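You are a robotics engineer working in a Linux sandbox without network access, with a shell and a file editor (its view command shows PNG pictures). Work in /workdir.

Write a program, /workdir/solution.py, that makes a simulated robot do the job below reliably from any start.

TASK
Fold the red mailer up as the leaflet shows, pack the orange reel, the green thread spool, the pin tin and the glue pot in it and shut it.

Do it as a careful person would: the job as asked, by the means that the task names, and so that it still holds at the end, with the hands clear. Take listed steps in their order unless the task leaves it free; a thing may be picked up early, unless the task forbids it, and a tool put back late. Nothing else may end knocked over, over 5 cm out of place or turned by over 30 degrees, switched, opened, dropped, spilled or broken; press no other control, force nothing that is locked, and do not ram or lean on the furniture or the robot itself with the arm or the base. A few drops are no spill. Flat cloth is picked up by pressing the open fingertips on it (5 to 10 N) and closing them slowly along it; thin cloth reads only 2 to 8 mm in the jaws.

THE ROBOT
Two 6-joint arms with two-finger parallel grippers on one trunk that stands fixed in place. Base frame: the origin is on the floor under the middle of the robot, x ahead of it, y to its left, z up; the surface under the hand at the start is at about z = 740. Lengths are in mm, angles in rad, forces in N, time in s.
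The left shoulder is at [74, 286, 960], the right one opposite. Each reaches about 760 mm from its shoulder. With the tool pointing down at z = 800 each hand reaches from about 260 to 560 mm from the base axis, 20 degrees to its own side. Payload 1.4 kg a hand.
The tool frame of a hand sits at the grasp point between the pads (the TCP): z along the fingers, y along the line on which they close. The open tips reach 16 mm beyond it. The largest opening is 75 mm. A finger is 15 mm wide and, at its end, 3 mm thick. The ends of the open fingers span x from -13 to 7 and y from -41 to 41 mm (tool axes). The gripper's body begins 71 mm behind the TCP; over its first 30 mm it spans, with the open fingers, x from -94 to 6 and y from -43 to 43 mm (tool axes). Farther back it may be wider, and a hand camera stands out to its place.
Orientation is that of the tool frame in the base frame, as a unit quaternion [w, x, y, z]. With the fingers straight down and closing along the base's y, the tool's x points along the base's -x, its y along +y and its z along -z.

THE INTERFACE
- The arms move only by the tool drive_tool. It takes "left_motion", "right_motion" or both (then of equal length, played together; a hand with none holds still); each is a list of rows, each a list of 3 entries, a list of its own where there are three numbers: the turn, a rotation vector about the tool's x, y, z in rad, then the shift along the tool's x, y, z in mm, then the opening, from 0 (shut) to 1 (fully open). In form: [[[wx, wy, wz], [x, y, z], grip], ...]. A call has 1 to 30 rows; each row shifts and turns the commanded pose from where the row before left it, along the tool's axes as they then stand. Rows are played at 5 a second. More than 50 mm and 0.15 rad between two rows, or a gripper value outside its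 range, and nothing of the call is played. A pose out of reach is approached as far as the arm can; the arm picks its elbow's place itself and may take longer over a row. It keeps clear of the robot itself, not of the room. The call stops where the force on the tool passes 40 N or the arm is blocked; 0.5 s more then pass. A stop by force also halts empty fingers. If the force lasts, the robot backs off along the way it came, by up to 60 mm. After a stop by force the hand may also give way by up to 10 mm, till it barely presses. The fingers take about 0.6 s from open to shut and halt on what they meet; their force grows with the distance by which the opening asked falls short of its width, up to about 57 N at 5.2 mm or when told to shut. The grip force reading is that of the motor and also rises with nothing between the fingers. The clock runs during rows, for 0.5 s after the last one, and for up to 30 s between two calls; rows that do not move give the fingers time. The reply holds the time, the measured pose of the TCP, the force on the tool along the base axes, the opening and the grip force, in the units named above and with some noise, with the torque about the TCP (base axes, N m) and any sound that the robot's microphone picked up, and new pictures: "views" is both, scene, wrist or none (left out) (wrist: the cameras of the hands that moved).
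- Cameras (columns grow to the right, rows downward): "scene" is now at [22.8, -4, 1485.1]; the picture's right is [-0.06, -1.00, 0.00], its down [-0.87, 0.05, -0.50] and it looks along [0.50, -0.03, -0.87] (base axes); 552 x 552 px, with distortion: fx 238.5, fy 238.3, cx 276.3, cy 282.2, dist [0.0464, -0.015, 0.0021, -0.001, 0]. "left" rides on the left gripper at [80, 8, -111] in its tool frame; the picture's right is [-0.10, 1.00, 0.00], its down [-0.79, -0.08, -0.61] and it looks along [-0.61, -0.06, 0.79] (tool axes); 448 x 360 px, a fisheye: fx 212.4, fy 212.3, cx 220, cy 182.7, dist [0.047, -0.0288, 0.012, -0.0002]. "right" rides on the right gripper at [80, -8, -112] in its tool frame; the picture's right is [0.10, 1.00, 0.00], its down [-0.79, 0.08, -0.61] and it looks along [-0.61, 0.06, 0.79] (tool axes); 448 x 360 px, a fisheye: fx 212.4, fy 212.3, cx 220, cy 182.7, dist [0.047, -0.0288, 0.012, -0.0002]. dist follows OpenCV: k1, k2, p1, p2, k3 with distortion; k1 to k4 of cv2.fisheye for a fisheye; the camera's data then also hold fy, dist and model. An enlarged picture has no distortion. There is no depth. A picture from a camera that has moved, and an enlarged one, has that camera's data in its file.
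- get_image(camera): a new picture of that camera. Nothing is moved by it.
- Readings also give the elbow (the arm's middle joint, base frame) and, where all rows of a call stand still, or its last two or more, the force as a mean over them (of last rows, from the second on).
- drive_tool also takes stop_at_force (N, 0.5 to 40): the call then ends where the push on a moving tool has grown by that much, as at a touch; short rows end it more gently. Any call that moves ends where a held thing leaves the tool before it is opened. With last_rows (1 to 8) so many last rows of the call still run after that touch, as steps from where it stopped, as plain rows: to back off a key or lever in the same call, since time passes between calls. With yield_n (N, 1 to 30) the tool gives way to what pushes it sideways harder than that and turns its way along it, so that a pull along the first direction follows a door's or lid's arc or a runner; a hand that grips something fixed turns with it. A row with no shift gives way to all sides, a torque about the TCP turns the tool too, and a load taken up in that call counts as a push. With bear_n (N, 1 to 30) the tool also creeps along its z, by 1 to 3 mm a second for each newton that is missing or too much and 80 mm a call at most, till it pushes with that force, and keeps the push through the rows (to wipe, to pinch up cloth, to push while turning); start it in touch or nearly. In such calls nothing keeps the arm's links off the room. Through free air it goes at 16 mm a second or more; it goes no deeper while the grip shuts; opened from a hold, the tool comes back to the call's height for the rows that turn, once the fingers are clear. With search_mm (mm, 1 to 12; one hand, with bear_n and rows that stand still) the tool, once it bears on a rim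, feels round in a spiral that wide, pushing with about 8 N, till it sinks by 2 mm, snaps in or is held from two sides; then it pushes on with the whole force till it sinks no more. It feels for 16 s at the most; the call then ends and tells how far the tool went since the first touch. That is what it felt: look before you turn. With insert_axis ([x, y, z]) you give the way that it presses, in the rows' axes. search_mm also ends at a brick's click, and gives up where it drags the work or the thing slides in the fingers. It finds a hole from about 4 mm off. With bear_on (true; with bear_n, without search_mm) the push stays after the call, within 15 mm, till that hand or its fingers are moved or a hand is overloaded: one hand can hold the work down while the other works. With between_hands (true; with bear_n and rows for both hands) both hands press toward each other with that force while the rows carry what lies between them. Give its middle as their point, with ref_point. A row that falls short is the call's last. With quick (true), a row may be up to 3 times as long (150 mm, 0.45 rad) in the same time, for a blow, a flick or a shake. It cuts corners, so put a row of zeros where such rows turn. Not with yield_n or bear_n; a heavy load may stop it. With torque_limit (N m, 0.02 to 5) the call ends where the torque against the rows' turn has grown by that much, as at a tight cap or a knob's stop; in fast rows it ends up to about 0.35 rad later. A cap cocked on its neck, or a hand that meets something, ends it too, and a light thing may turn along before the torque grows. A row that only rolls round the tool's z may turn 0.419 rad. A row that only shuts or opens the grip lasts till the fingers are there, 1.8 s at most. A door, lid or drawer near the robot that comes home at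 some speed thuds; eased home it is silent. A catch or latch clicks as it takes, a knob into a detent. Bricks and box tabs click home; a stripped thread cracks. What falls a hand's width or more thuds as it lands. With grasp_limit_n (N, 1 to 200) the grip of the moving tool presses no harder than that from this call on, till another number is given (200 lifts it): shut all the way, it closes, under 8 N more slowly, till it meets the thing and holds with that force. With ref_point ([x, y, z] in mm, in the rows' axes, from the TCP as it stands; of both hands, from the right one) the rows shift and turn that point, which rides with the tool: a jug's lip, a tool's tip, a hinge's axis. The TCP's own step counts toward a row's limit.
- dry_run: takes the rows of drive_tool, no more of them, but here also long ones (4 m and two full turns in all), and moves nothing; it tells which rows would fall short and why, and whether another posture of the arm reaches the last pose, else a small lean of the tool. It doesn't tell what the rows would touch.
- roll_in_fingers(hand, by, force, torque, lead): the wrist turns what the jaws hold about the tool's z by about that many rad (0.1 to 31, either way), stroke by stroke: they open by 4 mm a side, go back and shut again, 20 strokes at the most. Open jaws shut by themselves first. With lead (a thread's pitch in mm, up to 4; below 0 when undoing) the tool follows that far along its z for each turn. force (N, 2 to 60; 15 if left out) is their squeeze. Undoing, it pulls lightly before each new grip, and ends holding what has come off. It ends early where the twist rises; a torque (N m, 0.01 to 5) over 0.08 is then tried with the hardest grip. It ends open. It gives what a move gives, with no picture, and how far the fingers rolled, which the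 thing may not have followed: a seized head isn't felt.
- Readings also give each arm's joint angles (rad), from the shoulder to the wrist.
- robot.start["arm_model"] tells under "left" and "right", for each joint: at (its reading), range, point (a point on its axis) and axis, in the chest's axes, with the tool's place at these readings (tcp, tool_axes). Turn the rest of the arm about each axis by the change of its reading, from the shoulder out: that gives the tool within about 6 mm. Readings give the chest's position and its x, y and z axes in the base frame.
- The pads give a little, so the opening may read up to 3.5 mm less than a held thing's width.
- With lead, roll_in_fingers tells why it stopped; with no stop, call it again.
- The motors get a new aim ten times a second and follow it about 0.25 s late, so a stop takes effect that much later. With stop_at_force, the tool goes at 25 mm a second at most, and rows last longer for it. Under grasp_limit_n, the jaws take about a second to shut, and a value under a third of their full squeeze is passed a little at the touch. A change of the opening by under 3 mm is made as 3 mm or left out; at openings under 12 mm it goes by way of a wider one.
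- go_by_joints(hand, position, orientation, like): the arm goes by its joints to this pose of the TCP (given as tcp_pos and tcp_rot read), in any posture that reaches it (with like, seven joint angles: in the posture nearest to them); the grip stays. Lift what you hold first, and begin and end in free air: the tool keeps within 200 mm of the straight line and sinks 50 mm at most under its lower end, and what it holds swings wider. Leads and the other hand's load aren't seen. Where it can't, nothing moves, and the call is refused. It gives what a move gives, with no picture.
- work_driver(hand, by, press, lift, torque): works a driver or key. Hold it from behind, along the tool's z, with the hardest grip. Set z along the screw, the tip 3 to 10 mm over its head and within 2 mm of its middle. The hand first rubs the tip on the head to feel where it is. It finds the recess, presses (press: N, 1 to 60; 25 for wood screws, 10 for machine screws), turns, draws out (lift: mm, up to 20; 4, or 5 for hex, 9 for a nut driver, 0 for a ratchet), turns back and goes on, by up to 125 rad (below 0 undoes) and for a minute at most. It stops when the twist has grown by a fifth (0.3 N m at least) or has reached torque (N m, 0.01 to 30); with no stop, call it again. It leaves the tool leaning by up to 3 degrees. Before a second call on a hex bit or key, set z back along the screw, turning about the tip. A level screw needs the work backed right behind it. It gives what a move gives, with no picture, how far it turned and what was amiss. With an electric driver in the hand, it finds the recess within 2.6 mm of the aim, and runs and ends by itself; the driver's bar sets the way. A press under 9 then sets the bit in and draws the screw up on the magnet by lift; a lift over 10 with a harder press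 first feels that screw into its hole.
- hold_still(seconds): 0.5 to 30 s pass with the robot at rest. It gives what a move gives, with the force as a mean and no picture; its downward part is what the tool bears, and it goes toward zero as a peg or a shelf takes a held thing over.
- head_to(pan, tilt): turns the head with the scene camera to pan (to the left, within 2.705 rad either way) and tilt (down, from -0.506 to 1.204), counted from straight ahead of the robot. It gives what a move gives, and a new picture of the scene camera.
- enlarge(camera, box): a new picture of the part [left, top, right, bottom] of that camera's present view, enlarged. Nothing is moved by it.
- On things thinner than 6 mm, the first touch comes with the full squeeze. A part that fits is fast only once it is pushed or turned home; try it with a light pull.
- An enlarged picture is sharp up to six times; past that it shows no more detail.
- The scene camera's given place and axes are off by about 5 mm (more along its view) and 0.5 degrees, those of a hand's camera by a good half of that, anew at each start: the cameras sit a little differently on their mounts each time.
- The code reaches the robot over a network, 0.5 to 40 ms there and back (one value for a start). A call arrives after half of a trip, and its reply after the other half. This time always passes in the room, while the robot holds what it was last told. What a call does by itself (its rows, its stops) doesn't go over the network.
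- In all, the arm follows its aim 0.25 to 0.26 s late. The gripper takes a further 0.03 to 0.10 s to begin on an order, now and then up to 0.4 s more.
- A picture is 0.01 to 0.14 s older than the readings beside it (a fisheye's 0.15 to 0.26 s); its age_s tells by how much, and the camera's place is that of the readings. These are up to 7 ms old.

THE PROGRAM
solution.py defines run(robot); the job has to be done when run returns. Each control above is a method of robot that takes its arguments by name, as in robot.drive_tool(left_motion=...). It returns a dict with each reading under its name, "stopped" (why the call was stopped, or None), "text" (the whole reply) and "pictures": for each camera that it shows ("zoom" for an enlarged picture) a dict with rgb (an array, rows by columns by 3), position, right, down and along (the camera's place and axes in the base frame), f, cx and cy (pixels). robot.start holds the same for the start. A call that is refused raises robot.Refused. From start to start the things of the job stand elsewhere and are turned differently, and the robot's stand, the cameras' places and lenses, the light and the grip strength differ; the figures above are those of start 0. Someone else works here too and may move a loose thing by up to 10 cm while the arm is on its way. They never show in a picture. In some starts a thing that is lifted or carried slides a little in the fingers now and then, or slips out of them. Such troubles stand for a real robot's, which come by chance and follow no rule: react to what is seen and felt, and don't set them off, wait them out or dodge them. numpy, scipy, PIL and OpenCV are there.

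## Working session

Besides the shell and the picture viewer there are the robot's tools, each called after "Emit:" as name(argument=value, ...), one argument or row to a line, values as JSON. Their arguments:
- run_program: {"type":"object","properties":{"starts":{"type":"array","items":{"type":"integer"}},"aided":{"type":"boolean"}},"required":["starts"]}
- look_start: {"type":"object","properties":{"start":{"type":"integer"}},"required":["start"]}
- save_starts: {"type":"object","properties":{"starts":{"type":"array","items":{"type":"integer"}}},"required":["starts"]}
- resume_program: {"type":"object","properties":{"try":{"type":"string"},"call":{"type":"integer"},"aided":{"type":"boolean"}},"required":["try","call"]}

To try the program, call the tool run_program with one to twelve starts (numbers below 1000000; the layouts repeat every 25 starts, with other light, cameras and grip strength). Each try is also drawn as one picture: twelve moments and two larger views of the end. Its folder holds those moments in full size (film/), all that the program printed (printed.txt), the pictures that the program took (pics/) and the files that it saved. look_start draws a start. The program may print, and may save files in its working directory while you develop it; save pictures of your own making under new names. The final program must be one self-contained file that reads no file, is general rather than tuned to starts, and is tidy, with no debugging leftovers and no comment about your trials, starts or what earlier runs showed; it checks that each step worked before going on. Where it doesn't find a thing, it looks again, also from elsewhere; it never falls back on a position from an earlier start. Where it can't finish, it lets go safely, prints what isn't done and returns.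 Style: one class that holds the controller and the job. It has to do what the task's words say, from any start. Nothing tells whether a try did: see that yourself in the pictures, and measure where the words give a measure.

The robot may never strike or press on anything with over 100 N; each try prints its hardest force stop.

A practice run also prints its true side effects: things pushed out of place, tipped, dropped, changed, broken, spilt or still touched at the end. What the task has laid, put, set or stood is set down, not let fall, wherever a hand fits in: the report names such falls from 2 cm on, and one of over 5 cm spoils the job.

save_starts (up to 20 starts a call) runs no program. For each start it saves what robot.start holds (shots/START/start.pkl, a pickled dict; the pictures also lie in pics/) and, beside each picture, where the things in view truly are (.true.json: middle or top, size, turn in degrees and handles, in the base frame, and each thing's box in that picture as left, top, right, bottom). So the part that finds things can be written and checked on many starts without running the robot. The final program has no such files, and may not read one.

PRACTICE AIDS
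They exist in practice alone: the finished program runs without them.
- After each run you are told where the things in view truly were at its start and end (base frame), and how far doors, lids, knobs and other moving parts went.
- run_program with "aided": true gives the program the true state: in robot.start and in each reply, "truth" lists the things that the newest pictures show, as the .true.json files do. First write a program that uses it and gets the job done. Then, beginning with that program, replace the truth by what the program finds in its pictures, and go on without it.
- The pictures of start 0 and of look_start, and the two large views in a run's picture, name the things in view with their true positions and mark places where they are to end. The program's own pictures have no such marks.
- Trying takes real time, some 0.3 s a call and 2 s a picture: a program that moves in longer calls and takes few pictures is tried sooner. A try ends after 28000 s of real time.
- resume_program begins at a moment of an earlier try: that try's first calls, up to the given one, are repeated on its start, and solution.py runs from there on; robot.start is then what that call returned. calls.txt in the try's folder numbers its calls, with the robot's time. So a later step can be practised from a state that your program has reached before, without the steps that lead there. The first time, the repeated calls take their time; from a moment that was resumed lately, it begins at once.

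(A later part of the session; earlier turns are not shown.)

```bash
cd /workdir && cat src/30_ctrl.py src/40_see.py
```

```text
class Setback(Exception):
    """A step did not go as planned."""


class MailerPacker:
    """Controller for the two soft arms, and the job itself."""

    def __init__(self, robot):
        self.robot = robot
        self.calls = 0  #DBG
        self.truth = {}  #DBG
        self.logfile = open('log.txt', 'w')  #DBG
        self.arms = {hand: SimpleNamespace(model=arm_model(hand, np.zeros(18)), way=np.zeros(6), adrift=True)
                     for hand in HANDS}
        self.heard = ''
        self.load = None
        self.read(robot.start)
        for hand, arm in self.arms.items():
            arm.command = arm.read
            self.take_over(hand)
        self.pose = np.zeros(3)
        self.folds = dict(FLAT)
        self.head_error = np.zeros(6)
        self.head = None
        self.items = [SimpleNamespace(**item, place=None, yaw=0.0, hand=None) for item in ITEMS]

    # ---------------------------------------------------------------- talking to the robot

    def log(self, *words):  #DBG
        print(f'#{self.calls}', *words, file=self.logfile, flush=True)  #DBG

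    def read(self, reply):
        self.reply = reply
        for hand, arm in self.arms.items():
            if hand + '_tcp_pos' in reply:
                w, x, y, z = reply[hand + '_tcp_rot']
                arm.read = np.array(reply[hand + '_tcp_pos']), Rotation.from_quat([x, y, z, w]).as_matrix()
                arm.q = np.delete(reply[hand + '_joint angles'], 2)
                arm.force = np.array(reply[hand + '_contact_force'])
                arm.width = reply[hand + '_opening']
        for t in reply.get('truth') or []: self.truth[t['name']] = t  #DBG
        extra = [l for l in reply['text'].split('\n') if l.strip() and not l.startswith(('left_', 'right_', 'chest', 'head pan', 'clock', 'left joints allow', 'right joints allow', 'stops so far'))]  #DBG
        if self.calls and (extra or reply.get('stopped')) and 'left_tcp_pos' in reply and 'cx and cy' not in reply['text']: self.log('!!', ' | '.join(extra)[:170])  #DBG
        return reply

    def call(self, name, **arguments):
        self.calls += 1  #DBG
        try:
            return self.read(getattr(self.robot, name)(**arguments))
        except self.robot.Refused as refusal:
            for hand in HANDS:
                self.cast_off(hand)
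            raise Setback(str(refusal)) from refusal

    def true_pose(self, hand):
        arm = self.arms[hand]
        return true_pose(hand, arm.model, arm.q, arm.way, torques(hand, arm.q)[0])

    def fingertip(self, hand, finger=0):
        tcp, tool = self.true_pose(hand)
        return tcp + tool @ [0, finger * self.arms[hand].width / 2, TIP]

    def take_over(self, hand):
        """Plan on from where the arm is read to be."""
        arm = self.arms[hand]
        arm.goal = stop(self.fingertip(hand), self.true_pose(hand)[1], arm.width if arm.width > 3 else 0)
        arm.turning_point = self.posture(hand, arm.goal)[0]

    def cast_off(self, hand):
        """Note that the robot no longer has the command that was reckoned for this hand."""
        self.arms[hand].command, self.arms[hand].adrift = self.arms[hand].read, True
        self.take_over(hand)

    # ---------------------------------------------------------------- moving

    def posture(self, hand, goal):
        """True joint angles at a goal, and by how much they keep within their ranges."""
        model = self.arms[hand].model
        return joints_for(hand, model.seat.T @ (tcp_of(goal) - model.shift), model.seat.T @ goal.tool)

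    def command_for(self, hand, goal):
        """The pose to command so that the tool truly gets to the goal and pushes as the goal asks."""
        arm = self.arms[hand]
        q, margin = self.posture(hand, goal)
        self.worst = min(getattr(self, 'worst', 1), margin)  #DBG
        moved = np.abs(q - arm.turning_point) > 0.002
        arm.way = np.where(moved, np.sign(q - arm.turning_point), arm.way)
        arm.turning_point = np.where(moved, q, arm.turning_point)
        weight, load = torques(hand, q, goal.push)
        tcp, tool = chain(hand, q + load / STIFFNESS)[:2]
        load /= max(1, np.linalg.norm(tcp - tcp_of(goal)) / 115, np.linalg.norm(between(tool, goal.tool)) / 0.4)
        lag = (BACKLASH + FRICTION + LOAD_FRICTION * np.abs(weight - load)) * arm.way
        q = q - arm.model.zero - DROOP + lag + load / STIFFNESS - FLEX * (weight - load)
        arm.asked = np.clip(q, JOINT_MIN + 0.01, JOINT_MAX - 0.01)
        return chain(hand, arm.asked)[:2]

    def rows_for(self, paths):
        """Rows that take each hand through its goals, and for each row the number of its goal."""
        rows, numbers = {hand: [] for hand in paths}, []
        for number, goals in enumerate(zip(*paths.values())):
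            aims = {hand: self.command_for(hand, goal) for hand, goal in zip(paths, goals)}
            parts = 1 + int(max(max(np.linalg.norm(aim[0] - self.arms[hand].command[0]) / 49,
                                    np.linalg.norm(between(self.arms[hand].command[1], aim[1])) / 0.148)
                                for hand, aim in aims.items()))
            numbers += [number] * parts
            for hand, goal in zip(paths, goals):
                arm = self.arms[hand]
                (place, tool), aim = arm.command, aims[hand]
                twist, shift = between(tool, aim[1]) / parts, (aim[0] - place) / parts
                for _ in range(parts):
                    rows[hand].append([twist.tolist(), (tool.T @ shift).tolist(), goal.opening / OPEN])
                    tool = tool @ turn(twist)
                arm.command, arm.goal = aim, goal
        return rows, numbers

    def play(self, paths, rest=1, **options):
        """Send each hand through its goals, one row a goal. Card that slips from between the fingers is no mishap."""
        self.worst = 1  #DBG
        rows, numbers = self.rows_for(paths)
        if self.worst < 0: self.log('!! margin', list(paths), round(self.worst, 2))  #DBG
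        for hand_rows in rows.values():
            hand_rows += [[[0.0] * 3, [0.0] * 3, hand_rows[-1][2]]] * rest
        for first in range(0, len(hand_rows), 30):
            reply = self.call('drive_tool', **{hand + '_motion': rows[hand][first:first + 30] for hand in rows},
                              **options)
            self.heard += reply['text']
            shortfall = max(map(float, re.findall(r'short by ([\d.]+) mm', reply['text'])), default=-1)
            if reply['stopped'] or shortfall > 8:
                break
            for hand in paths:
                self.arms[hand].adrift |= shortfall >= 0
        else:
            return
        idle = {hand: arm.goal for hand, arm in self.arms.items()}
        for hand in HANDS if reply['stopped'] else paths:
            self.cast_off(hand)
        if self.load or 'left the tool' not in (reply['stopped'] or ''):
            raise Setback(reply['stopped'] or 'a hand fell short of its way')
        row = first + int(re.search(r'stopped in row (\d+)', reply['text']).group(1))
        number = numbers[min(row, len(numbers) - 1)]
        self.move(4, rest=0, **{**idle, **{hand: path[number] for hand, path in paths.items()}})
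        self.play({hand: path[number:] for hand, path in paths.items()}, rest, **options)

    def move(self, step=20.0, rest=1, **ways):
        """Move hands in straight lines through waypoints, in step with each other; step is in mm a row."""
        ways = {hand: [self.arms[hand].goal] + (way if isinstance(way, list) else [way])
                for hand, way in ways.items()}
        paths = {hand: [] for hand in ways}
        for index in range(1, max(map(len, ways.values()))):
            legs = {hand: (way[min(index - 1, len(way) - 1)], way[min(index, len(way) - 1)])
                    for hand, way in ways.items()}
            length = max(max(np.linalg.norm(blend(first, second, 0).point - second.point),
                             120 * np.linalg.norm(between(first.tool, second.tool)),
                             2.5 * np.linalg.norm(second.push - first.push),
                             0.5 * abs(second.opening - first.opening)) for first, second in legs.values())
            count = max(1, int(np.ceil(length / step)))
            for hand, leg in legs.items():
                paths[hand] += [blend(*leg, (row + 1) / count) for row in range(count)]
        self.play(paths, rest)

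    def swing(self, rest=1, **goals):
        """Move hands to goals along straight lines in joint space; for free air."""
        ends = {hand: [self.posture(hand, goal)[0] for goal in (self.arms[hand].goal, goals[hand])] for hand in goals}
        count = 1 + int(max(np.abs((last - first) * [13, 13, 13, 9, 9, 8]).max() for first, last in ends.values()))
        paths = {hand: [] for hand in goals}
        for hand, (first, last) in ends.items():
            model = self.arms[hand].model
            for row in range(1, count):
                tcp, tool = chain(hand, first + (last - first) * row / count)[:2]
                paths[hand].append(stop(model.seat @ (tcp + TIP * tool[:, 2]) + model.shift, model.seat @ tool,
                                        goals[hand].opening))
            paths[hand].append(goals[hand])
        self.play(paths, rest)
        for hand in goals:
            if self.arms[hand].adrift:
                self.anchor(hand, goals[hand])

    def follow(self, hand, goals, step=5.0, limit=40.0):
        """Move a hand through goals against a resistance, aiming further each time by what it fell short."""
        lead = np.zeros(3)
        for goal in goals:
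            self.move(step, **{hand: self.altered(goal, lead, push=goal.push)})
            short = goal.point - self.fingertip(hand, goal.finger)
            if getattr(self, 'verbose', 0): self.log('  follow', spin(self.pose[2]).T @ -short, 'lead', spin(self.pose[2]).T @ lead, self.told())  #DBG
            lead = lead + 0.5 * short
            lead /= max(1, np.linalg.norm(lead) / limit)

    def grip(self, hand, opening, **options):
        """Open or close the jaws while the arm stands still."""
        arm = self.arms[hand]
        arm.goal = stop(tcp_of(arm.goal) + TIP * arm.goal.tool[:, 2], arm.goal.tool, opening, arm.goal.push)
        self.heard += self.call('drive_tool', **{hand + '_motion': [[[0.0] * 3, [0.0] * 3, opening / OPEN]] * 2},
                                **options)['text']

    def anchor(self, hand, goal):
        """Tie the reckoned command to the robot's own again, at a goal in free air."""
        arm = self.arms[hand]
        arm.command, arm.goal, arm.adrift = self.command_for(hand, goal), goal, False
        x, y, z, w = Rotation.from_matrix(arm.command[1]).as_quat().tolist()
        self.call('go_by_joints', hand=hand, position=arm.command[0].tolist(), orientation=[w, x, y, z])

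    def parked(self, hand):
        return stop([290, 520 * SIDE[hand], TABLE + 190], pointing(45 * SIDE[hand], 0))

    # ---------------------------------------------------------------- seeing

    def at(self, point):
        """A point of the box frame in the base frame."""
        return on_table(self.pose, point)

    def overview(self):
        self.head = camera(self.call('get_image', camera='scene')['pictures']['scene'])
        return colours(nudged(self.head, self.head_error))

    def close_up(self, points, margin=20):
        """An enlarged picture from the head that takes in these points."""
        pixels = project(nudged(self.head, self.head_error), points)
        half = min(np.ptp(pixels, axis=0).max() / 2 + margin, 270)
        middle = np.clip((pixels.min(0) + pixels.max(0)) / 2, half, len(self.head.rgb) - half)
        box = [int(value) for value in (*(middle - half), *(middle + half))]
        picture = self.call('enlarge', camera='scene', box=box)['pictures']['zoom']
        return colours(nudged(camera(picture), self.head_error))

    def find_mailer(self):
        """Find the mailer anywhere on the table."""
        view = self.overview()
        grid = table_grid((480, 0), (420, 700), 4, CARD)
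        _, labels, stats, _ = cv2.connectedComponentsWithStats(laid_on(grid, view, view.card))
        if stats[1:, cv2.CC_STAT_AREA].max(initial=0) < 800:
            raise Setback('the mailer is not to be seen')
        middle = grid[labels == 1 + stats[1:, cv2.CC_STAT_AREA].argmax()].mean(0)
        poses = [np.r_[(middle - spin(yaw) @ MIDDLE)[:2], yaw] for yaw in range(-180, 180, 3)]
        self.pose = max(poses, key=lambda pose: (silhouette(view, pose, self.folds) * (view.card - 0.5)).sum())

    def align_head(self):
        """Correct the head camera so that its last picture shows the flat blank where it is known to lie."""
        change, count, share = fit_rim(lambda trial: (nudged(self.view, trial), self.pose, FLAT),
                                       np.array([8, 8, 8, 0.01, 0.01, 0.01]), (20, 10, 6, 4, 3))
        self.head_error = self.head_error + change
        self.log('head', self.head_error[:3], np.degrees(self.head_error[3:]), count, round(share, 2))  #DBG
        if count < 120 or share < 0.85:
            raise Setback('the blank does not show clearly from the head')

    def fit_mailer(self, view, loose):
        """Fit the mailer's pose, and the folds of the loose panels within their given ranges, to a view.

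        Tells which share of the mailer the view then belies.
        """
        evidence = cv2.resize(view.card.astype('f4') - view.bare, None, fx=0.25, fy=0.25, interpolation=cv2.INTER_AREA)
        ranges = np.array([50, 50, 25, *loose.values()], float)

        def state(change):
            folds = {**self.folds, **{name: self.folds[name] + part for name, part in zip(loose, change[3:])}}
            return self.pose + change[:3], folds

        def overlap(change):
            return (silhouette(view, *state(change), 0.25) * evidence).sum() - 10 * ((change / ranges) ** 2).sum()

        rough = np.zeros(len(ranges))
        for size in (1.0, 1.0, 0.4, 0.4, 0.15):
            for step in np.diag(ranges) * size / 5:
                rough = max((rough + count * step for count in range(-5, 6)), key=overlap)
        fine, count, share = fit_rim(lambda change: (view, *state(rough + change)), ranges / 5, (10, 6, 4, 3))
        self.pose, self.folds = state(rough + fine)
        self.pose[2] = wrap(self.pose[2])
        self.view = view
        mask = silhouette(view, self.pose, self.folds) > 0
        belied = (view.bare[mask].sum() + 1) / ((view.card | view.bare)[mask].sum() + 1)
        self.log('survey', self.pose, {k: round(float(self.folds[k])) for k in loose}, count, round(share, 2), round(belied, 3), self.told(loose))  #DBG
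        return belied

    def survey(self, loose=None):
        """Look where the mailer is now and how far the loose panels are folded; search for it if it is gone."""
        for look in range(4):
            before = self.pose
            belied = self.fit_mailer(self.close_up(np.vstack(corners(self.pose, self.folds)), 30), loose or {})
            if belied < 0.3 and not off_by(self.pose, before, (30, 30, 12)):
                return
            if belied >= 0.3 and look < 3:
                self.find_mailer()
        raise Setback('the mailer cannot be made out')

    def gauge(self, name, least, most):
        """Measure one fold in the last view of the mailer."""
        self.folds[name], pale = fold_angle(self.view, self.pose, self.folds, name, np.arange(least, most, 1.5))
        self.log('gauge', name, self.folds[name], round(pale, 2))  #DBG
        return self.folds[name]

    def make_sure(self, tolerance=(9, 9, 4)):
        """Make sure that the mailer still lies where the hands are heading for."""
        before = self.pose
        self.survey()
        if off_by(self.pose, before, tolerance):
            raise Setback('the mailer has moved')

    def told(self, names=()):  #DBG
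        m = self.truth.get('red mailer')  #DBG
        return '' if not m else f"| true {m['centre'][:2]} {m['yaw']} t{m['tilt']} " + ' '.join(f"{''.join(w[0] + ('' if w[0] not in 'fl' else w[1]) for w in t['name'].split()[2:])}={t['now']:.0f}" for t in self.reply.get('truth') or [] if 'now' in t and abs(t['now']) > 1.5 and not any(w in t['name'] for w in getattr(self, 'mute', ())))  #DBG

    # ---------------------------------------------------------------- calibrating

    def viewpoint(self, hand, place, heading, tilt):
        """A goal at this place and lean, rolled so that the hand's camera sees the blank."""
        def merit(goal):
            sight = self.at([0, 50, 0]) - goal.point - goal.tool @ [80, 0, -127]
            return goal.tool @ [-0.45, 0, 0.89] @ sight / np.linalg.norm(sight) - 9 * (self.posture(hand, goal)[1] < 0.2)

        return max((stop(place, pointing(heading, tilt, roll)) for roll in range(-180, 180, 10)), key=merit)

    def hand_view(self, hand, picture=None):
        """A picture from a hand, with its camera where it truly is."""
        arm = self.arms[hand]
        view = on_hand(camera(picture or self.call('get_image', camera=hand)['pictures'][hand]), arm.read, arm.model)
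        tcp, tool = self.true_pose(hand)
        return colours(placed(view, tcp + tool @ view.place, tool @ view.axes))

    def sight_fingertips(self, hand):
        """The rays along which the hand's camera sees its open fingertips, in the tool frame as it is given."""
        picture = self.call('enlarge', camera=hand, box=[140, 110, 300, 240])['pictures']['zoom']
        view = on_hand(camera(picture), self.arms[hand].read, arm_model(hand, np.zeros(18)))
        apexes = [find_apex(view, project(view, APEX * [1, finger, 1])) for finger in (1, -1)]
        if all(apex is not None for apex in apexes):
            return view.place, ray(view, apexes) / np.linalg.norm(ray(view, apexes), axis=1, keepdims=True)

    def sight_blank(self, hand):
        """Where the hand's camera is, going by the blank in its picture."""
        arm = self.arms[hand]
        picture = self.call('get_image', camera=hand)['pictures'][hand]
        view = self.hand_view(hand, picture)
        change, count, share = fit_rim(lambda trial: (nudged(view, trial), self.pose, FLAT),
                                       np.array([15, 15, 15, 0.1, 0.1, 0.1]), (36, 26, 16, 10, 6, 4, 3))
        if share < 0.95 or count < 120: self.log('sight', hand, change[:3], np.degrees(change[3:]), count, round(share, 2))  #DBG
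        if count > 80 and share > 0.85:
            seen = nudged(view, change)
            return SimpleNamespace(q=arm.q, way=arm.way, weight=torques(hand, arm.q)[0], read=arm.read,
                                   given=camera(picture), place=seen.place, axes=seen.axes)

    def fit_arms(self, sights, tips):
        """Fit both arms, their cameras' mounts and the blank's pose to what the hands have seen."""
        spread = np.r_[ARM_SPREAD, ARM_SPREAD, 8, 8, 0.7]
        pivot = self.at([0, 0, 0])

        def misfit(figures):
            parts, blank = [figures / spread], spin(figures[38])
            for hand, own in zip(HANDS, np.split(figures[:36], 2)):
                model = arm_model(hand, own)
                for place, rays in tips[hand]:
                    offsets = APEX * [[1, 1, 1], [1, -1, 1]] - place - model.mount_shift
                    parts.append(np.cross(offsets, rays @ model.mount_turn.T).ravel() / 0.25)
                for sight in sights[hand]:
                    tcp, tool = true_pose(hand, model, sight.q, sight.way, sight.weight)
                    mount = on_hand(sight.given, sight.read, model)
                    seen_tool = blank @ sight.axes @ mount.axes.T
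                    seen_tcp = pivot + blank @ (sight.place - pivot) + [*figures[36:38], 0] - seen_tool @ mount.place
                    parts += [seen_tcp - tcp, 200 * between(tool, seen_tool)]
            return np.concatenate(parts)

        result = least_squares(misfit, np.zeros(39), loss='soft_l1', f_scale=2, x_scale=spread, max_nfev=12)
        for hand, own in zip(HANDS, np.split(result.x[:36], 2)):
            self.arms[hand].model = arm_model(hand, own)
            self.take_over(hand)
        self.figures = result.x  #DBG
        return result.x[36:], np.sqrt(np.mean(result.fun[39:] ** 2))

    def calibrate(self):
        """Find the flat blank, and learn the errors of both arms and of all cameras from pictures of it."""
        self.call('head_to', pan=0, tilt=1.0)
        self.stand_back()
        self.find_mailer()
        self.survey()
        self.align_head()
        sights, tips = {hand: [] for hand in HANDS}, {hand: [] for hand in HANDS}
        for hand in HANDS:
            side, earlier = SIDE[hand], []
            for index, (x, y, z, heading, tilt) in enumerate(VIEWPOINTS):
                place = [x, side * y + 0.5 * self.pose[1], TABLE + z]
                self.swing(rest=2, **{hand: self.viewpoint(hand, place, side * heading, tilt)})
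                sights[hand] += filter(None, [self.sight_blank(hand)])
                for seen in [] if tips[hand] else filter(None, [self.sight_fingertips(hand)]):
                    tips[hand] = [tip for other in earlier if np.abs(seen[1] - other[1]).max() < 0.004
                                  for tip in (seen, other)]
                    earlier.append(seen)
                if index in (0, 2) and sights[hand]:
                    self.fit_arms(sights, tips)
            self.swing(**{hand: self.parked(hand)})
        if min(map(len, sights.values())) < 5 or not all(tips.values()):
            raise Setback('the hands see too little of the blank')
        before = self.pose
        self.make_sure((1.5, 1.5, 1))
        correction, error = self.fit_arms(sights, tips)
        self.pose = before + correction
        for k in (0, 18): self.log('arm', np.degrees(self.figures[k:k + 6]), self.figures[k + 6:k + 9], np.degrees(self.figures[k + 9:k + 12]), self.figures[k + 12:k + 15])  #DBG
        self.log('calibrated', self.pose, 'error', round(error, 2))  #DBG
        self.align_head()
        if error > 2:
            raise Setback('the pictures from the hands do not agree')
```

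```bash
cd /workdir && cat src/50_blank.py
```

```text
    # ---------------------------------------------------------------- placing the hands

    def reaching(self, hand, point, least_tilt, **options):
        """A waypoint with the hand leaning away from its shoulder, no more than its reach calls for."""
        heading = np.degrees(np.arctan2(point[1] - 300 * SIDE[hand], point[0] - 60))
        for tilt in range(least_tilt, 56, 2):
            goal = stop(point, pointing(heading, tilt), **options)
            if self.posture(hand, goal)[1] > 0.1:
                break
        return goal

    @staticmethod
    def altered(goal, shift=(0, 0, 0), **changes):
        return stop(**{**vars(goal), 'point': goal.point + shift, 'push': (0, 0, 0), **changes})

    def drawn_back(self, goal, by):
        return self.altered(goal, [0, 0, 25] - by * goal.tool[:, 2])

    def land(self, over=100, check=True, **goals):
        """Bring hands down on their goals, fingers first, gently, and let them push as the goals ask."""
        self.swing(rest=0, **{hand: self.drawn_back(goal, over) for hand, goal in goals.items()})
        self.move(15, rest=0, **{hand: self.altered(goal, (0, 0, 12)) for hand, goal in goals.items()})
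        if check:
            self.make_sure()
        self.move(4, **{hand: [self.altered(goal), goal] for hand, goal in goals.items()})

    def rise(self, *hands, by=100):
        """Ease off and draw hands back, up and out of the work."""
        self.move(10, rest=0, **{hand: self.altered(self.arms[hand].goal, (0, 0, 6)) for hand in hands})
        self.move(22, rest=0, **{hand: self.drawn_back(self.arms[hand].goal, by) for hand in hands})

    def stand_back(self, *hands):
        self.swing(**{hand: self.parked(hand) for hand in hands or HANDS})

    def aside(self, hand, goal):
        """A waypoint level with a goal, but out at the hand's own side of the mailer."""
        return self.altered(goal, (0, SIDE[hand] * max(0, 230 + SIDE[hand] * (self.pose[1] - goal.point[1])), 0))

    def withdraw(self, hand):
        """Take a hand out of the box and stand back with it."""
        self.rise(hand, by=80)
        self.move(rest=0, **{hand: self.aside(hand, self.arms[hand].goal)})
        self.stand_back(hand)

    def retreat(self):
        """After a setback: set down what is held, let go and stand back with both hands."""
        for hand in HANDS * 3:
            arm = self.arms[hand]
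            try:
                if self.load and self.load.hand == hand:
                    self.put_back()
                if np.linalg.norm(self.fingertip(hand) - self.parked(hand).point) > 30:
                    if arm.width > 1:
                        self.grip(hand, min(arm.width + 25, OPEN))
                    self.withdraw(hand)
            except Setback:
                self.log('!! in retreat')  #DBG
                continue

    def where(self, hand, tag=''):  #DBG
        a = self.arms[hand]; B = spin(self.pose[2]).T; p = self.fingertip(hand, a.goal.finger)  #DBG
        self.log(tag, hand[0], B @ (p - self.at([0, 0, 0])), 'e', B @ (p - a.goal.point), 'F', B @ a.force, 'w', a.width, *(['dq', np.round(1000 * (a.q - a.asked)).astype(int)] if np.linalg.norm(p - a.goal.point) > 9 else []))  #DBG

    def checkpoint(self, name):  #DBG
        state = {k: v for k, v in vars(self).items() if k not in ('robot', 'logfile', 'view', 'reply', 'trace')}  #DBG
        state['head'] = SimpleNamespace(**{**vars(self.head), 'rgb': np.zeros((len(self.head.rgb), 1, 1), 'u1')})  #DBG
        pickle.dump(state, open(f'ck_{name}.pkl', 'wb'))  #DBG

    def restore(self):  #DBG
        import base64, zlib  #DBG
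        vars(self).update(pickle.loads(zlib.decompress(base64.b64decode(STATE)))); self.read(self.robot.start); [setattr(a, 'adrift', False) for a in self.arms.values() if not hasattr(a, 'adrift')]  #DBG

    def peek(self, tag=''):  #DBG
        self.close_up(np.vstack(corners(self.pose, self.folds)), 10); self.log(tag, self.told())  #DBG

    # ---------------------------------------------------------------- sliding the flat blank

    def rub(self, press=3.0, **ways):
        """Slide fingertips over the table through goals, aiming further each time by what they fell short."""
        leads = {hand: np.zeros(3) for hand in ways}
        for goals in zip(*ways.values()):
            aims = {}
            for hand, goal in zip(ways, goals):
                way = (goal.point - self.fingertip(hand, goal.finger)) * [1, 1, 0]
                aims[hand] = self.altered(goal, leads[hand], push=0.8 * press * way / (np.linalg.norm(way) + 3) - [0, 0, press])
            self.move(10, **aims)
            for hand, goal in zip(ways, goals):
                lead = leads[hand] + 0.6 * (goal.point - self.fingertip(hand, goal.finger)) * [1, 1, 0]
                leads[hand] = lead / max(1, np.linalg.norm(lead) / 30)

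    def caging(self, cage, poses):
        """The hands' waypoints in a cage's notches, for as many of the blank's poses as suit the arms, and their ease."""
        ways, ease = {hand: [] for hand in HANDS}, 1.0
        for pose in poses:
            goals = [self.reaching(hand, on_table(pose, notch[0]), 10, opening=0) for hand, notch in zip(HANDS, cage)]
            margin = min(min(self.posture(hand, goal)[1], -goal.tool[2, 2] - 0.7,
                             (goal.point[0] - self.table_edge) / 250) for hand, goal in zip(HANDS, goals))
            if margin < 0.1 or goals[0].point[1] - goals[1].point[1] < 165:
                break
            ease = min(ease, margin, (goals[0].point[1] - goals[1].point[1]) / 1000)
            for hand, goal in zip(HANDS, goals):
                ways[hand].append(goal)
        return ways, ease

    def slide_blank(self):
        """Slide and turn the flat blank to where it is creased, in strokes, caged between a fingertip of each hand."""
        for _ in range(6):
            self.survey()
            if not off_by(self.pose, LID_RIGHT, (14, 20, 5)):
                return
            poses = slide_way(self.pose, LID_RIGHT)
            ways, ease, cage = max(((*self.caging(cage, poses), cage) for cage in CAGES),
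                                   key=lambda plan: len(plan[0]['left']) + plan[1])
            count = len(ways['left'])
            self.log('cage', cage[:, 0, :2].tolist(), count, len(poses), ease, poses[count - 1])  #DBG
            if count < 2:
                break
            self.land(**{hand: self.altered(ways[hand][0], spin(poses[0][2]) @ (notch[1] - notch[0]), push=(0, 0, -3))
                         for hand, notch in zip(HANDS, cage)})
            self.rub(**{hand: way + 2 * way[-1:] for hand, way in ways.items()})
            self.pose = poses[count - 1]
            self.peek()  #DBG
            self.move(6, rest=0, **{hand: self.altered(ways[hand][-1], spin(self.pose[2]) @ (notch[1] - notch[0]))
                                    for hand, notch in zip(HANDS, cage)})
            self.rise(*HANDS)
            self.stand_back()
        raise Setback('the blank does not come into place')
```

```bash
cd /workdir && cat src/60_fold.py
```

```text
    # ---------------------------------------------------------------- folding

    def beside(self, hand, out, up, tilt, opening=0.0, finger=0, inward=0.0, lift=0.0, ahead=0.0, roll=90, veer=0,
               forward=0.0, lean=0):
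        """A waypoint in line with the box's edges: out toward the hand's own side, and ahead, of the box's middle.

        The hand leans inward, turned forward by veer. With roll 90 its fingers are one behind the other,
        the outer one being finger 1; with roll 0 they are side by side.
        """
        side, axes = SIDE[hand], spin((self.pose[2] + 45) % 90 - 45)
        return stop(self.at([0, 0, 0]) + axes @ [ahead, side * out, up],
                    axes @ pointing(side * (veer - 90), tilt, -side * roll) @ turn([0, -np.radians(lean), 0]), opening,
                    axes @ [forward, -side * inward, lift], side * finger)

    def on_arc(self, hand, hinge, angle, radius, tilt, squeeze=0.0, drive=0.0, **options):
        """A waypoint on an arc round a hinge (out, up), pushing toward the hinge (squeeze) and along the arc (drive)."""
        cos, sin = np.cos(np.radians(angle)), np.sin(np.radians(angle))
        return self.beside(hand, hinge[0] + radius * cos, hinge[1] + radius * sin, tilt,
                           inward=squeeze * cos + drive * sin, lift=drive * cos - squeeze * sin, **options)

    def polar(self, hand, hinge, finger=0):
        """Angle and radius of a fingertip about a hinge (out, up)."""
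        side, axes = SIDE[hand], spin((self.pose[2] + 45) % 90 - 45)
        _, out, up = axes.T @ (self.fingertip(hand, side * finger) - self.at([0, 0, 0])) * [1, side, 1] - [0, *hinge]
        return np.degrees(np.arctan2(up, out)), np.hypot(out, up)

    def pry(self, hand, hinge, length, need, squeeze=15.0, ahead=0.0):
        """Crease a flat panel up by the friction of a fingertip on its edge; need is the force that this takes.

        Where the tip slips off early, the edge stays a little raised, and the next bite gets under it.
        """
        def goal(angle, squeeze, drive, radius=length - 2):
            return self.on_arc(hand, (hinge, 2), angle, radius, 15, squeeze, drive, opening=24, finger=1, ahead=ahead)

        for _ in range(4):
            self.land(60, False, **{hand: goal(-2, 0, -1.5, length + 7)})
            self.move(1.2, rest=0, **{hand: goal(-2, 4, -1.5)})
            self.move(3, rest=0, **{hand: goal(-2, squeeze, -2)})
            self.move(3, **{hand: [goal(2, squeeze, need / 2), goal(12, squeeze, need)]})
            angle = 0
            for _ in range(7):
                reached = self.polar(hand, (hinge, 2), 1)[0]
                self.where(hand, f'pry {reached:.0f} {self.polar(hand, (hinge, 2), 1)[1]:.1f}' + self.told())  #DBG
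                if reached > angle + 33:
                    break
                angle = reached
                if angle > 42:
                    break
                self.move(4, **{hand: goal(angle + 13, squeeze * np.interp(angle, [10, 40], [0.93, 0.67]), need + 1.2)})
            self.move(5, **{hand: [goal(min(reached, angle + 13), 0, need), goal(max(angle, 20), 0, 0, length + 8),
                                   goal(20, 0, 0, length + 22)]})
            if angle > 28:
                return
        raise Setback('the edge of the card cannot be lifted')

    def crush(self, hand, hinge, until, tilt, ahead=0.0):
        """Press a panel that leans inward further down, harder and harder, till it is folded that far."""
        for press in (7, 9, 11, 13, 15, 18):
            goal = self.on_arc(hand, hinge, until + 4, 48, tilt, ahead=ahead)
            self.move(4, **{hand: self.altered(goal, push=(0, 0, -press))})
            self.where(hand, f'crush {self.polar(hand, hinge)[0] % 360:.0f}' + self.told())  #DBG
            if self.polar(hand, hinge)[0] % 360 > until - 4:
                break

    def hold(self, hand, out, tilt, ahead=0.0, brace=3.0):
        """Hold the card down under shut fingers."""
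        self.land(**{hand: self.beside(hand, out, CARD, tilt, lift=-25, ahead=ahead)})
        self.move(4, rest=0, **{hand: self.beside(hand, out, CARD, tilt, lift=-25, ahead=ahead, inward=brace)})

    def lift_flap(self):
        """Crease the tuck flap up a little, so that a finger gets under the lid."""
        self.slide_blank()
        self.hold('left', -165, 40, brace=6)
        self.pry('right', 225.2, 52.8, 3.2)
        self.rise(*HANDS)
        self.stand_back()
        self.folds['flap'] = 25

    def flap_is_up(self):
        self.survey({'flap': 40})
        return self.folds['flap'] > 9

    def raise_walls(self):
        """Fold the front and the back wall well past upright, so that they stay up."""
        def front(angle, radius, tilt=35, drive=0.0):
            return self.on_arc('left', (56.5, 2), angle, radius, tilt, 0, drive, ahead=-25)

        def back(angle, radius, tilt, drive=0.0):
            return self.on_arc('right', (56.5, 2), angle, radius, tilt, 0, drive)

        if self.folds['front'] > 70:
            self.carry(LID_RIGHT)
        elif self.folds['front'] < 15:
            self.slide_blank()
        self.hold('right', 30, 45, -25)
        if self.folds['front'] < 15:
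            self.pry('left', 56.5, 58.5, 4.5, ahead=-25)
        else:
            self.land(60, False, left=front(8, 76))
        self.move(8, rest=0, left=[front(8, 76), front(6, 50)])
        self.move(5, left=[front(25, 47, 35, 4), front(50, 47, 40, 4), front(75, 47, 50, 4), front(100, 47, 58, 4),
                           front(120, 48, 62, 4), front(140, 49, 62, 7)])
        self.move(4, left=self.altered(front(152, 46, 62), push=(0, 0, -9)))
        self.where('left', 'pressed'); self.peek()  #DBG
        self.rise('right')
        self.crush('left', (56.5, 2), 169, 54, -25)
        self.move(4, left=self.altered(front(156, 46, 62), push=(0, 0, -8)))
        self.where('left', 'alone'); self.peek()  #DBG
        flap = np.radians(self.folds['flap'])
        depth = 163 + 52.8 * (np.cos(flap) - 0.55 * np.sin(flap))
        self.land(check=False, right=back(0.5, 232, 54))
        for way in ([back(0.5, depth, 54), back(7, depth - 10, 64, 1), back(20, 172, 68, 1.3)],
                    [back(35, 155, 68, 1.3), back(50, 145, 68, 1.3), back(70, 120, 62, 1.5), back(85, 80, 55, 2)],
                    [back(98, 52, 50, 3), back(115, 48, 42, 4)], [back(134, 47, 32, 5)]):
            self.move(6, right=way)
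        self.move(6, right=self.altered(back(138, 46, 28), push=(0, 0, -6)))
        self.move(10, left=[front(135, 49, 62, 1), front(105, 48, 62), front(70, 48, 62), front(20, 130, 55)])
        self.peek()  #DBG
        self.crush('right', (56.5, 2), 169, 28)
        self.move(8, rest=0, right=[back(130, 50, 38, 1), back(100, 52, 48), back(70, 56, 50), back(50, 130, 45)])
        self.rise('left')
        self.stand_back()
        self.folds.update({'front': 88, 'back': 88, **{ear: -25 for ear in EARS}})

    def walls_are_up(self):
        self.survey({'back': 40, 'front': 40, **{ear: 20 for ear in EARS}})
        return min(self.folds['front'], self.folds['back']) > 60

    def carry(self, target=LID_AWAY):
        """Take the box by its front wall and slide it to a pose, in as many grips as the wrist needs."""
        def grip(pose, roll):
            return stop(on_table(pose, [0, -56.5, 30]), pointing(pose[2], 0, roll), 0)

        for _ in range(5):
            self.survey({'back': 10})
            if not off_by(self.pose, target, (15, 20, 5)):
                return
            wanted = np.r_[target[:2] - self.pose[:2], wrap(target[2] - self.pose[2])]
            poses = np.linspace(self.pose, self.pose + wanted, 10)
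            ways = [list(takewhile(lambda goal: self.posture('left', goal)[1] > 0.1,
                                   (grip(pose, roll) for pose in poses))) for roll in (0, 180)]
            way = max(ways, key=len)
            if len(way) < 2:
                break
            self.swing(rest=0, left=self.altered(way[0], (-30, 170, 60), opening=50))
            self.move(15, left=self.altered(way[0], (0, 0, 50), opening=50))
            self.make_sure()
            self.move(15, left=self.altered(way[0], opening=50))
            self.move(10, rest=2, left=way[0])
            self.where('left', 'gripped'); self.peek()  #DBG
            self.pose = poses[len(way) - 1]
            self.move(10, left=[self.altered(goal, (0, 0, 1)) for goal in way])
            self.move(10, left=self.altered(way[-1], opening=30))
            self.move(15, rest=0, left=[self.altered(way[-1], (0, 0, 50), opening=30),
                                        self.altered(way[-1], (-30, 170, 60), opening=30)])
            self.stand_back('left')
        raise Setback('the box does not come into place')

    def pin_floor(self, hand, out, veer=90, brace=0.0):
        """Hold the box down by its floor, reaching in over the front wall."""
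        goal = self.beside(hand, out, CARD, 35, lift=-22, roll=0, veer=veer, ahead=10)
        self.swing(rest=0, **{hand: self.aside(hand, self.drawn_back(goal, 80))})
        self.move(**{hand: self.drawn_back(goal, 80)})
        self.make_sure()
        self.move(12, rest=0, **{hand: self.altered(goal, (0, 0, 10))})
        self.move(4, **{hand: [self.altered(goal), goal]})
        self.move(4, **{hand: self.beside(hand, out, CARD, 35, lift=-22, roll=0, veer=veer, ahead=10, inward=brace)})
        self.where(hand, 'hold')  #DBG
        self.make_sure()

    def turn_ears(self, hand):
        """Sweep both ears on this hand's side inward, well past square, while the other hand holds the floor."""
        def goal(end, angle, radius, drive=0.0, up=18.0):
            cos, sin = np.cos(np.radians(angle)), np.sin(np.radians(angle))
            return self.beside(hand, 90 + radius * cos, up, 57, inward=drive * sin, forward=-end * drive * cos,
                               ahead=end * (56.5 - radius * sin), veer=np.clip(angle, 0, 42 if end > 0 else 10))

        self.carry()
        other, ears = OTHER[hand], {1: ('back ear', -SIDE[hand]), -1: ('front ear', -SIDE[hand])}
        self.pin_floor(other, 30)
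        for end in [end for end, ear in ears.items() if self.folds[ear] < 83]:
            self.swing(rest=0, **{hand: goal(end, -20, 130, up=70)})
            self.move(15, rest=0, **{hand: [goal(end, -45, 90), goal(end, -70, 54)]})
            self.follow(hand, [goal(end, angle, np.interp(angle, [44, 88], [42, 36]), np.clip(angle / 20 + 1, 0, 1.5),
                                    np.interp(angle, [44, 108], [11, 18]))
                               for angle in (-45, -22, 0, 22, 44, 66, 88, 108, 126, 140, 150, 156 + 2 * end)])
            self.where(hand, 'ear'); self.peek()  #DBG
            self.folds[ears[end]] = 88
            self.move(8, rest=0, **{hand: [goal(end, 125, 34, up=30), goal(end, 85, 30, up=42), goal(end, 50, 35, up=48),
                                           goal(end, 10, 130, up=80)]})
            self.where(hand, 'left' + self.told())  #DBG
        self.stand_back(hand)
        self.withdraw(other)

    def ears_are_in(self, hand):
        self.survey({'back': 12})
        self.gauge('front', 65, 105)
        return min([self.gauge((ear, -SIDE[hand]), -50, 115) for ear in ('front ear', 'back ear')]) >= 83

    def square_walls(self, hand):
        """Nudge the back and the front wall upright, so that their ears lie low enough for a side to close over them."""
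        def back(out, ahead, forward=0.0):
            return self.beside(hand, out, 100, 42, ahead=ahead, forward=forward)

        def front(out, up, ahead, forward=0.0):
            return self.beside(hand, out, up, 45, ahead=ahead, forward=forward, veer=50, roll=0)

        self.swing(rest=0, **{hand: back(190, 110)})
        self.move(15, rest=0, **{hand: back(100, 115)})
        self.follow(hand, [back(100, ahead, -0.5) for ahead in (80, 72, 68, 66, 65)])
        self.where(hand, 'back' + self.told())  #DBG
        self.move(12, rest=0, **{hand: [back(100, 90), back(200, 90), back(200, 0)]})
        self.where(hand, 'back' + self.told())  #DBG
        self.swing(rest=0, **{hand: front(130, 70, -95)})
        self.move(15, rest=0, **{hand: front(70, 45, -80)})
        self.move(5, **{hand: front(65, 45, -58, 4)})
        self.where(hand, 'front' + self.told())  #DBG
        self.move(12, rest=0, **{hand: [front(70, 45, -80), front(130, 70, -95)]})
        self.where(hand, 'front' + self.told())  #DBG

    def roll_side(self, hand):
        """Raise the side on this hand's side, and roll its inner wall over the ears till its tabs click."""
        def arc(height, angle, radius, opening=0, drive=1.0, pull=0.0):
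            return self.on_arc(hand, (93.3, height), angle, radius, 45, -pull, drive, opening=opening, finger=-1,
                               lean=31, ahead=-5)

        def astride(out, up, tilt, opening):
            return self.beside(hand, out, up, tilt, opening, 1, lean=31, ahead=-5)

        self.carry()
        other, side = OTHER[hand], -SIDE[hand]
        self.pin_floor(other, 36, 82, 3)
        if min(self.folds['front'], self.folds['back']) < 87:
            self.square_walls(hand)
        self.pry(hand, 159, 58, 2.5, 10)
        self.peek()  #DBG
        self.move(10, rest=0, **{hand: [arc(2, 10, 150, drive=0), arc(2, 2, 140, drive=0)]})
        self.move(6, **{hand: [arc(2, 3, 112, drive=0), arc(2, 18, 102), arc(2, 38, 96), arc(2, 58, 91),
                               arc(2, 78, 88, 30), arc(2, 92, 88, 66)]})
        self.where(hand, 'up'); self.peek()  #DBG
        self.follow(hand, [arc(60, angle, radius, 66, 3.5, 1.5) for angle, radius in
                           ((108, 32), (125, 35), (143, 39), (161, 43), (178, 46))])
        self.where(hand, 'over' + self.told())  #DBG
        self.move(4, **{hand: [astride(95, 17, 32, 56), astride(95, 14, 22, 46), astride(96, 12, 15, 39)]})
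        self.where(hand, 'astride'); self.peek()  #DBG
        self.withdraw(other)
        self.heard = ''
        self.move(4, **{hand: astride(104, 10, -7, 36)})
        for opening in (29, 23, 18, 14, 11):
            self.grip(hand, opening)
            self.where(hand, f'pinch {self.reply[hand + "_gripper_force"]} ' + self.told())  #DBG
            if self.heard.count('click') >= 2:
                break
        self.grip(hand, 34)
        self.withdraw(hand)
        self.folds.update({(name, side): 90 for name in ('outer', 'top', 'inner')})
        if self.side_stands(hand):
            self.press_side(hand)

    def side_stands(self, hand):
        side = -SIDE[hand]
        self.survey({(name, side): 45 for name in ('outer', 'top', 'inner')})
        if self.folds['outer', side] < 78:
            return False
        self.folds.update({(name, side): 90 for name in ('outer', 'top', 'inner', 'front ear', 'back ear')},
                          front=90, back=90)
        return True

    def press_side(self, hand):
        """Press a side's inner wall down till its tabs are home."""
        def goal(up, press=0):
            return self.beside(hand, 85, up, 20, lift=-press, roll=-90, veer=90)

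        self.swing(rest=0, **{hand: self.aside(hand, goal(120))})
        self.move(rest=0, **{hand: [goal(120), goal(75)]})
        self.follow(hand, [goal(72), goal(70)])
        for press in (4, 10, 16):
            self.move(4, **{hand: goal(62, press)})
            self.where(hand, f'press {press}' + self.told())  #DBG
        self.withdraw(hand)

    def turn_wing(self, hand):
        """Sweep the lid's wing on this hand's side forward, well past square."""
        def goal(angle, radius, drive=0.0):
            cos, sin = np.cos(np.radians(angle)), np.sin(np.radians(angle))
            return self.beside(hand, 82 + radius * cos, 100, 45, inward=drive * sin, forward=-drive * cos,
                               ahead=58 - radius * sin, veer=np.clip(angle, 0, 48))

        self.carry()
        other = OTHER[hand]
        self.pin_floor(other, 30)
        self.swing(rest=0, **{hand: goal(-18, 120)})
        self.move(15, rest=0, **{hand: [goal(-40, 60), goal(-50, 40)]})
        self.follow(hand, [goal(angle, 33, np.clip(angle / 15 + 1.5, 0, 2.5))
                           for angle in (-22, 0, 22, 44, 66, 88, 108, 126, 142, 156, 168, 174)])
        self.where(hand, 'wing'); self.peek()  #DBG
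        self.folds['wing', -SIDE[hand]] = 82
        self.move(8, rest=0, **{hand: [goal(140, 33), goal(115, 33), goal(80, 35), goal(45, 45), goal(25, 130)]})
        self.stand_back(hand)
        self.where(hand, 'left' + self.told())  #DBG
        self.withdraw(other)

    def wing_is_in(self, hand):
        wing = 'wing', -SIDE[hand]
        self.survey({wing: 30, 'lid': 10, 'flap': 15})
        return self.folds[wing] > 82
```

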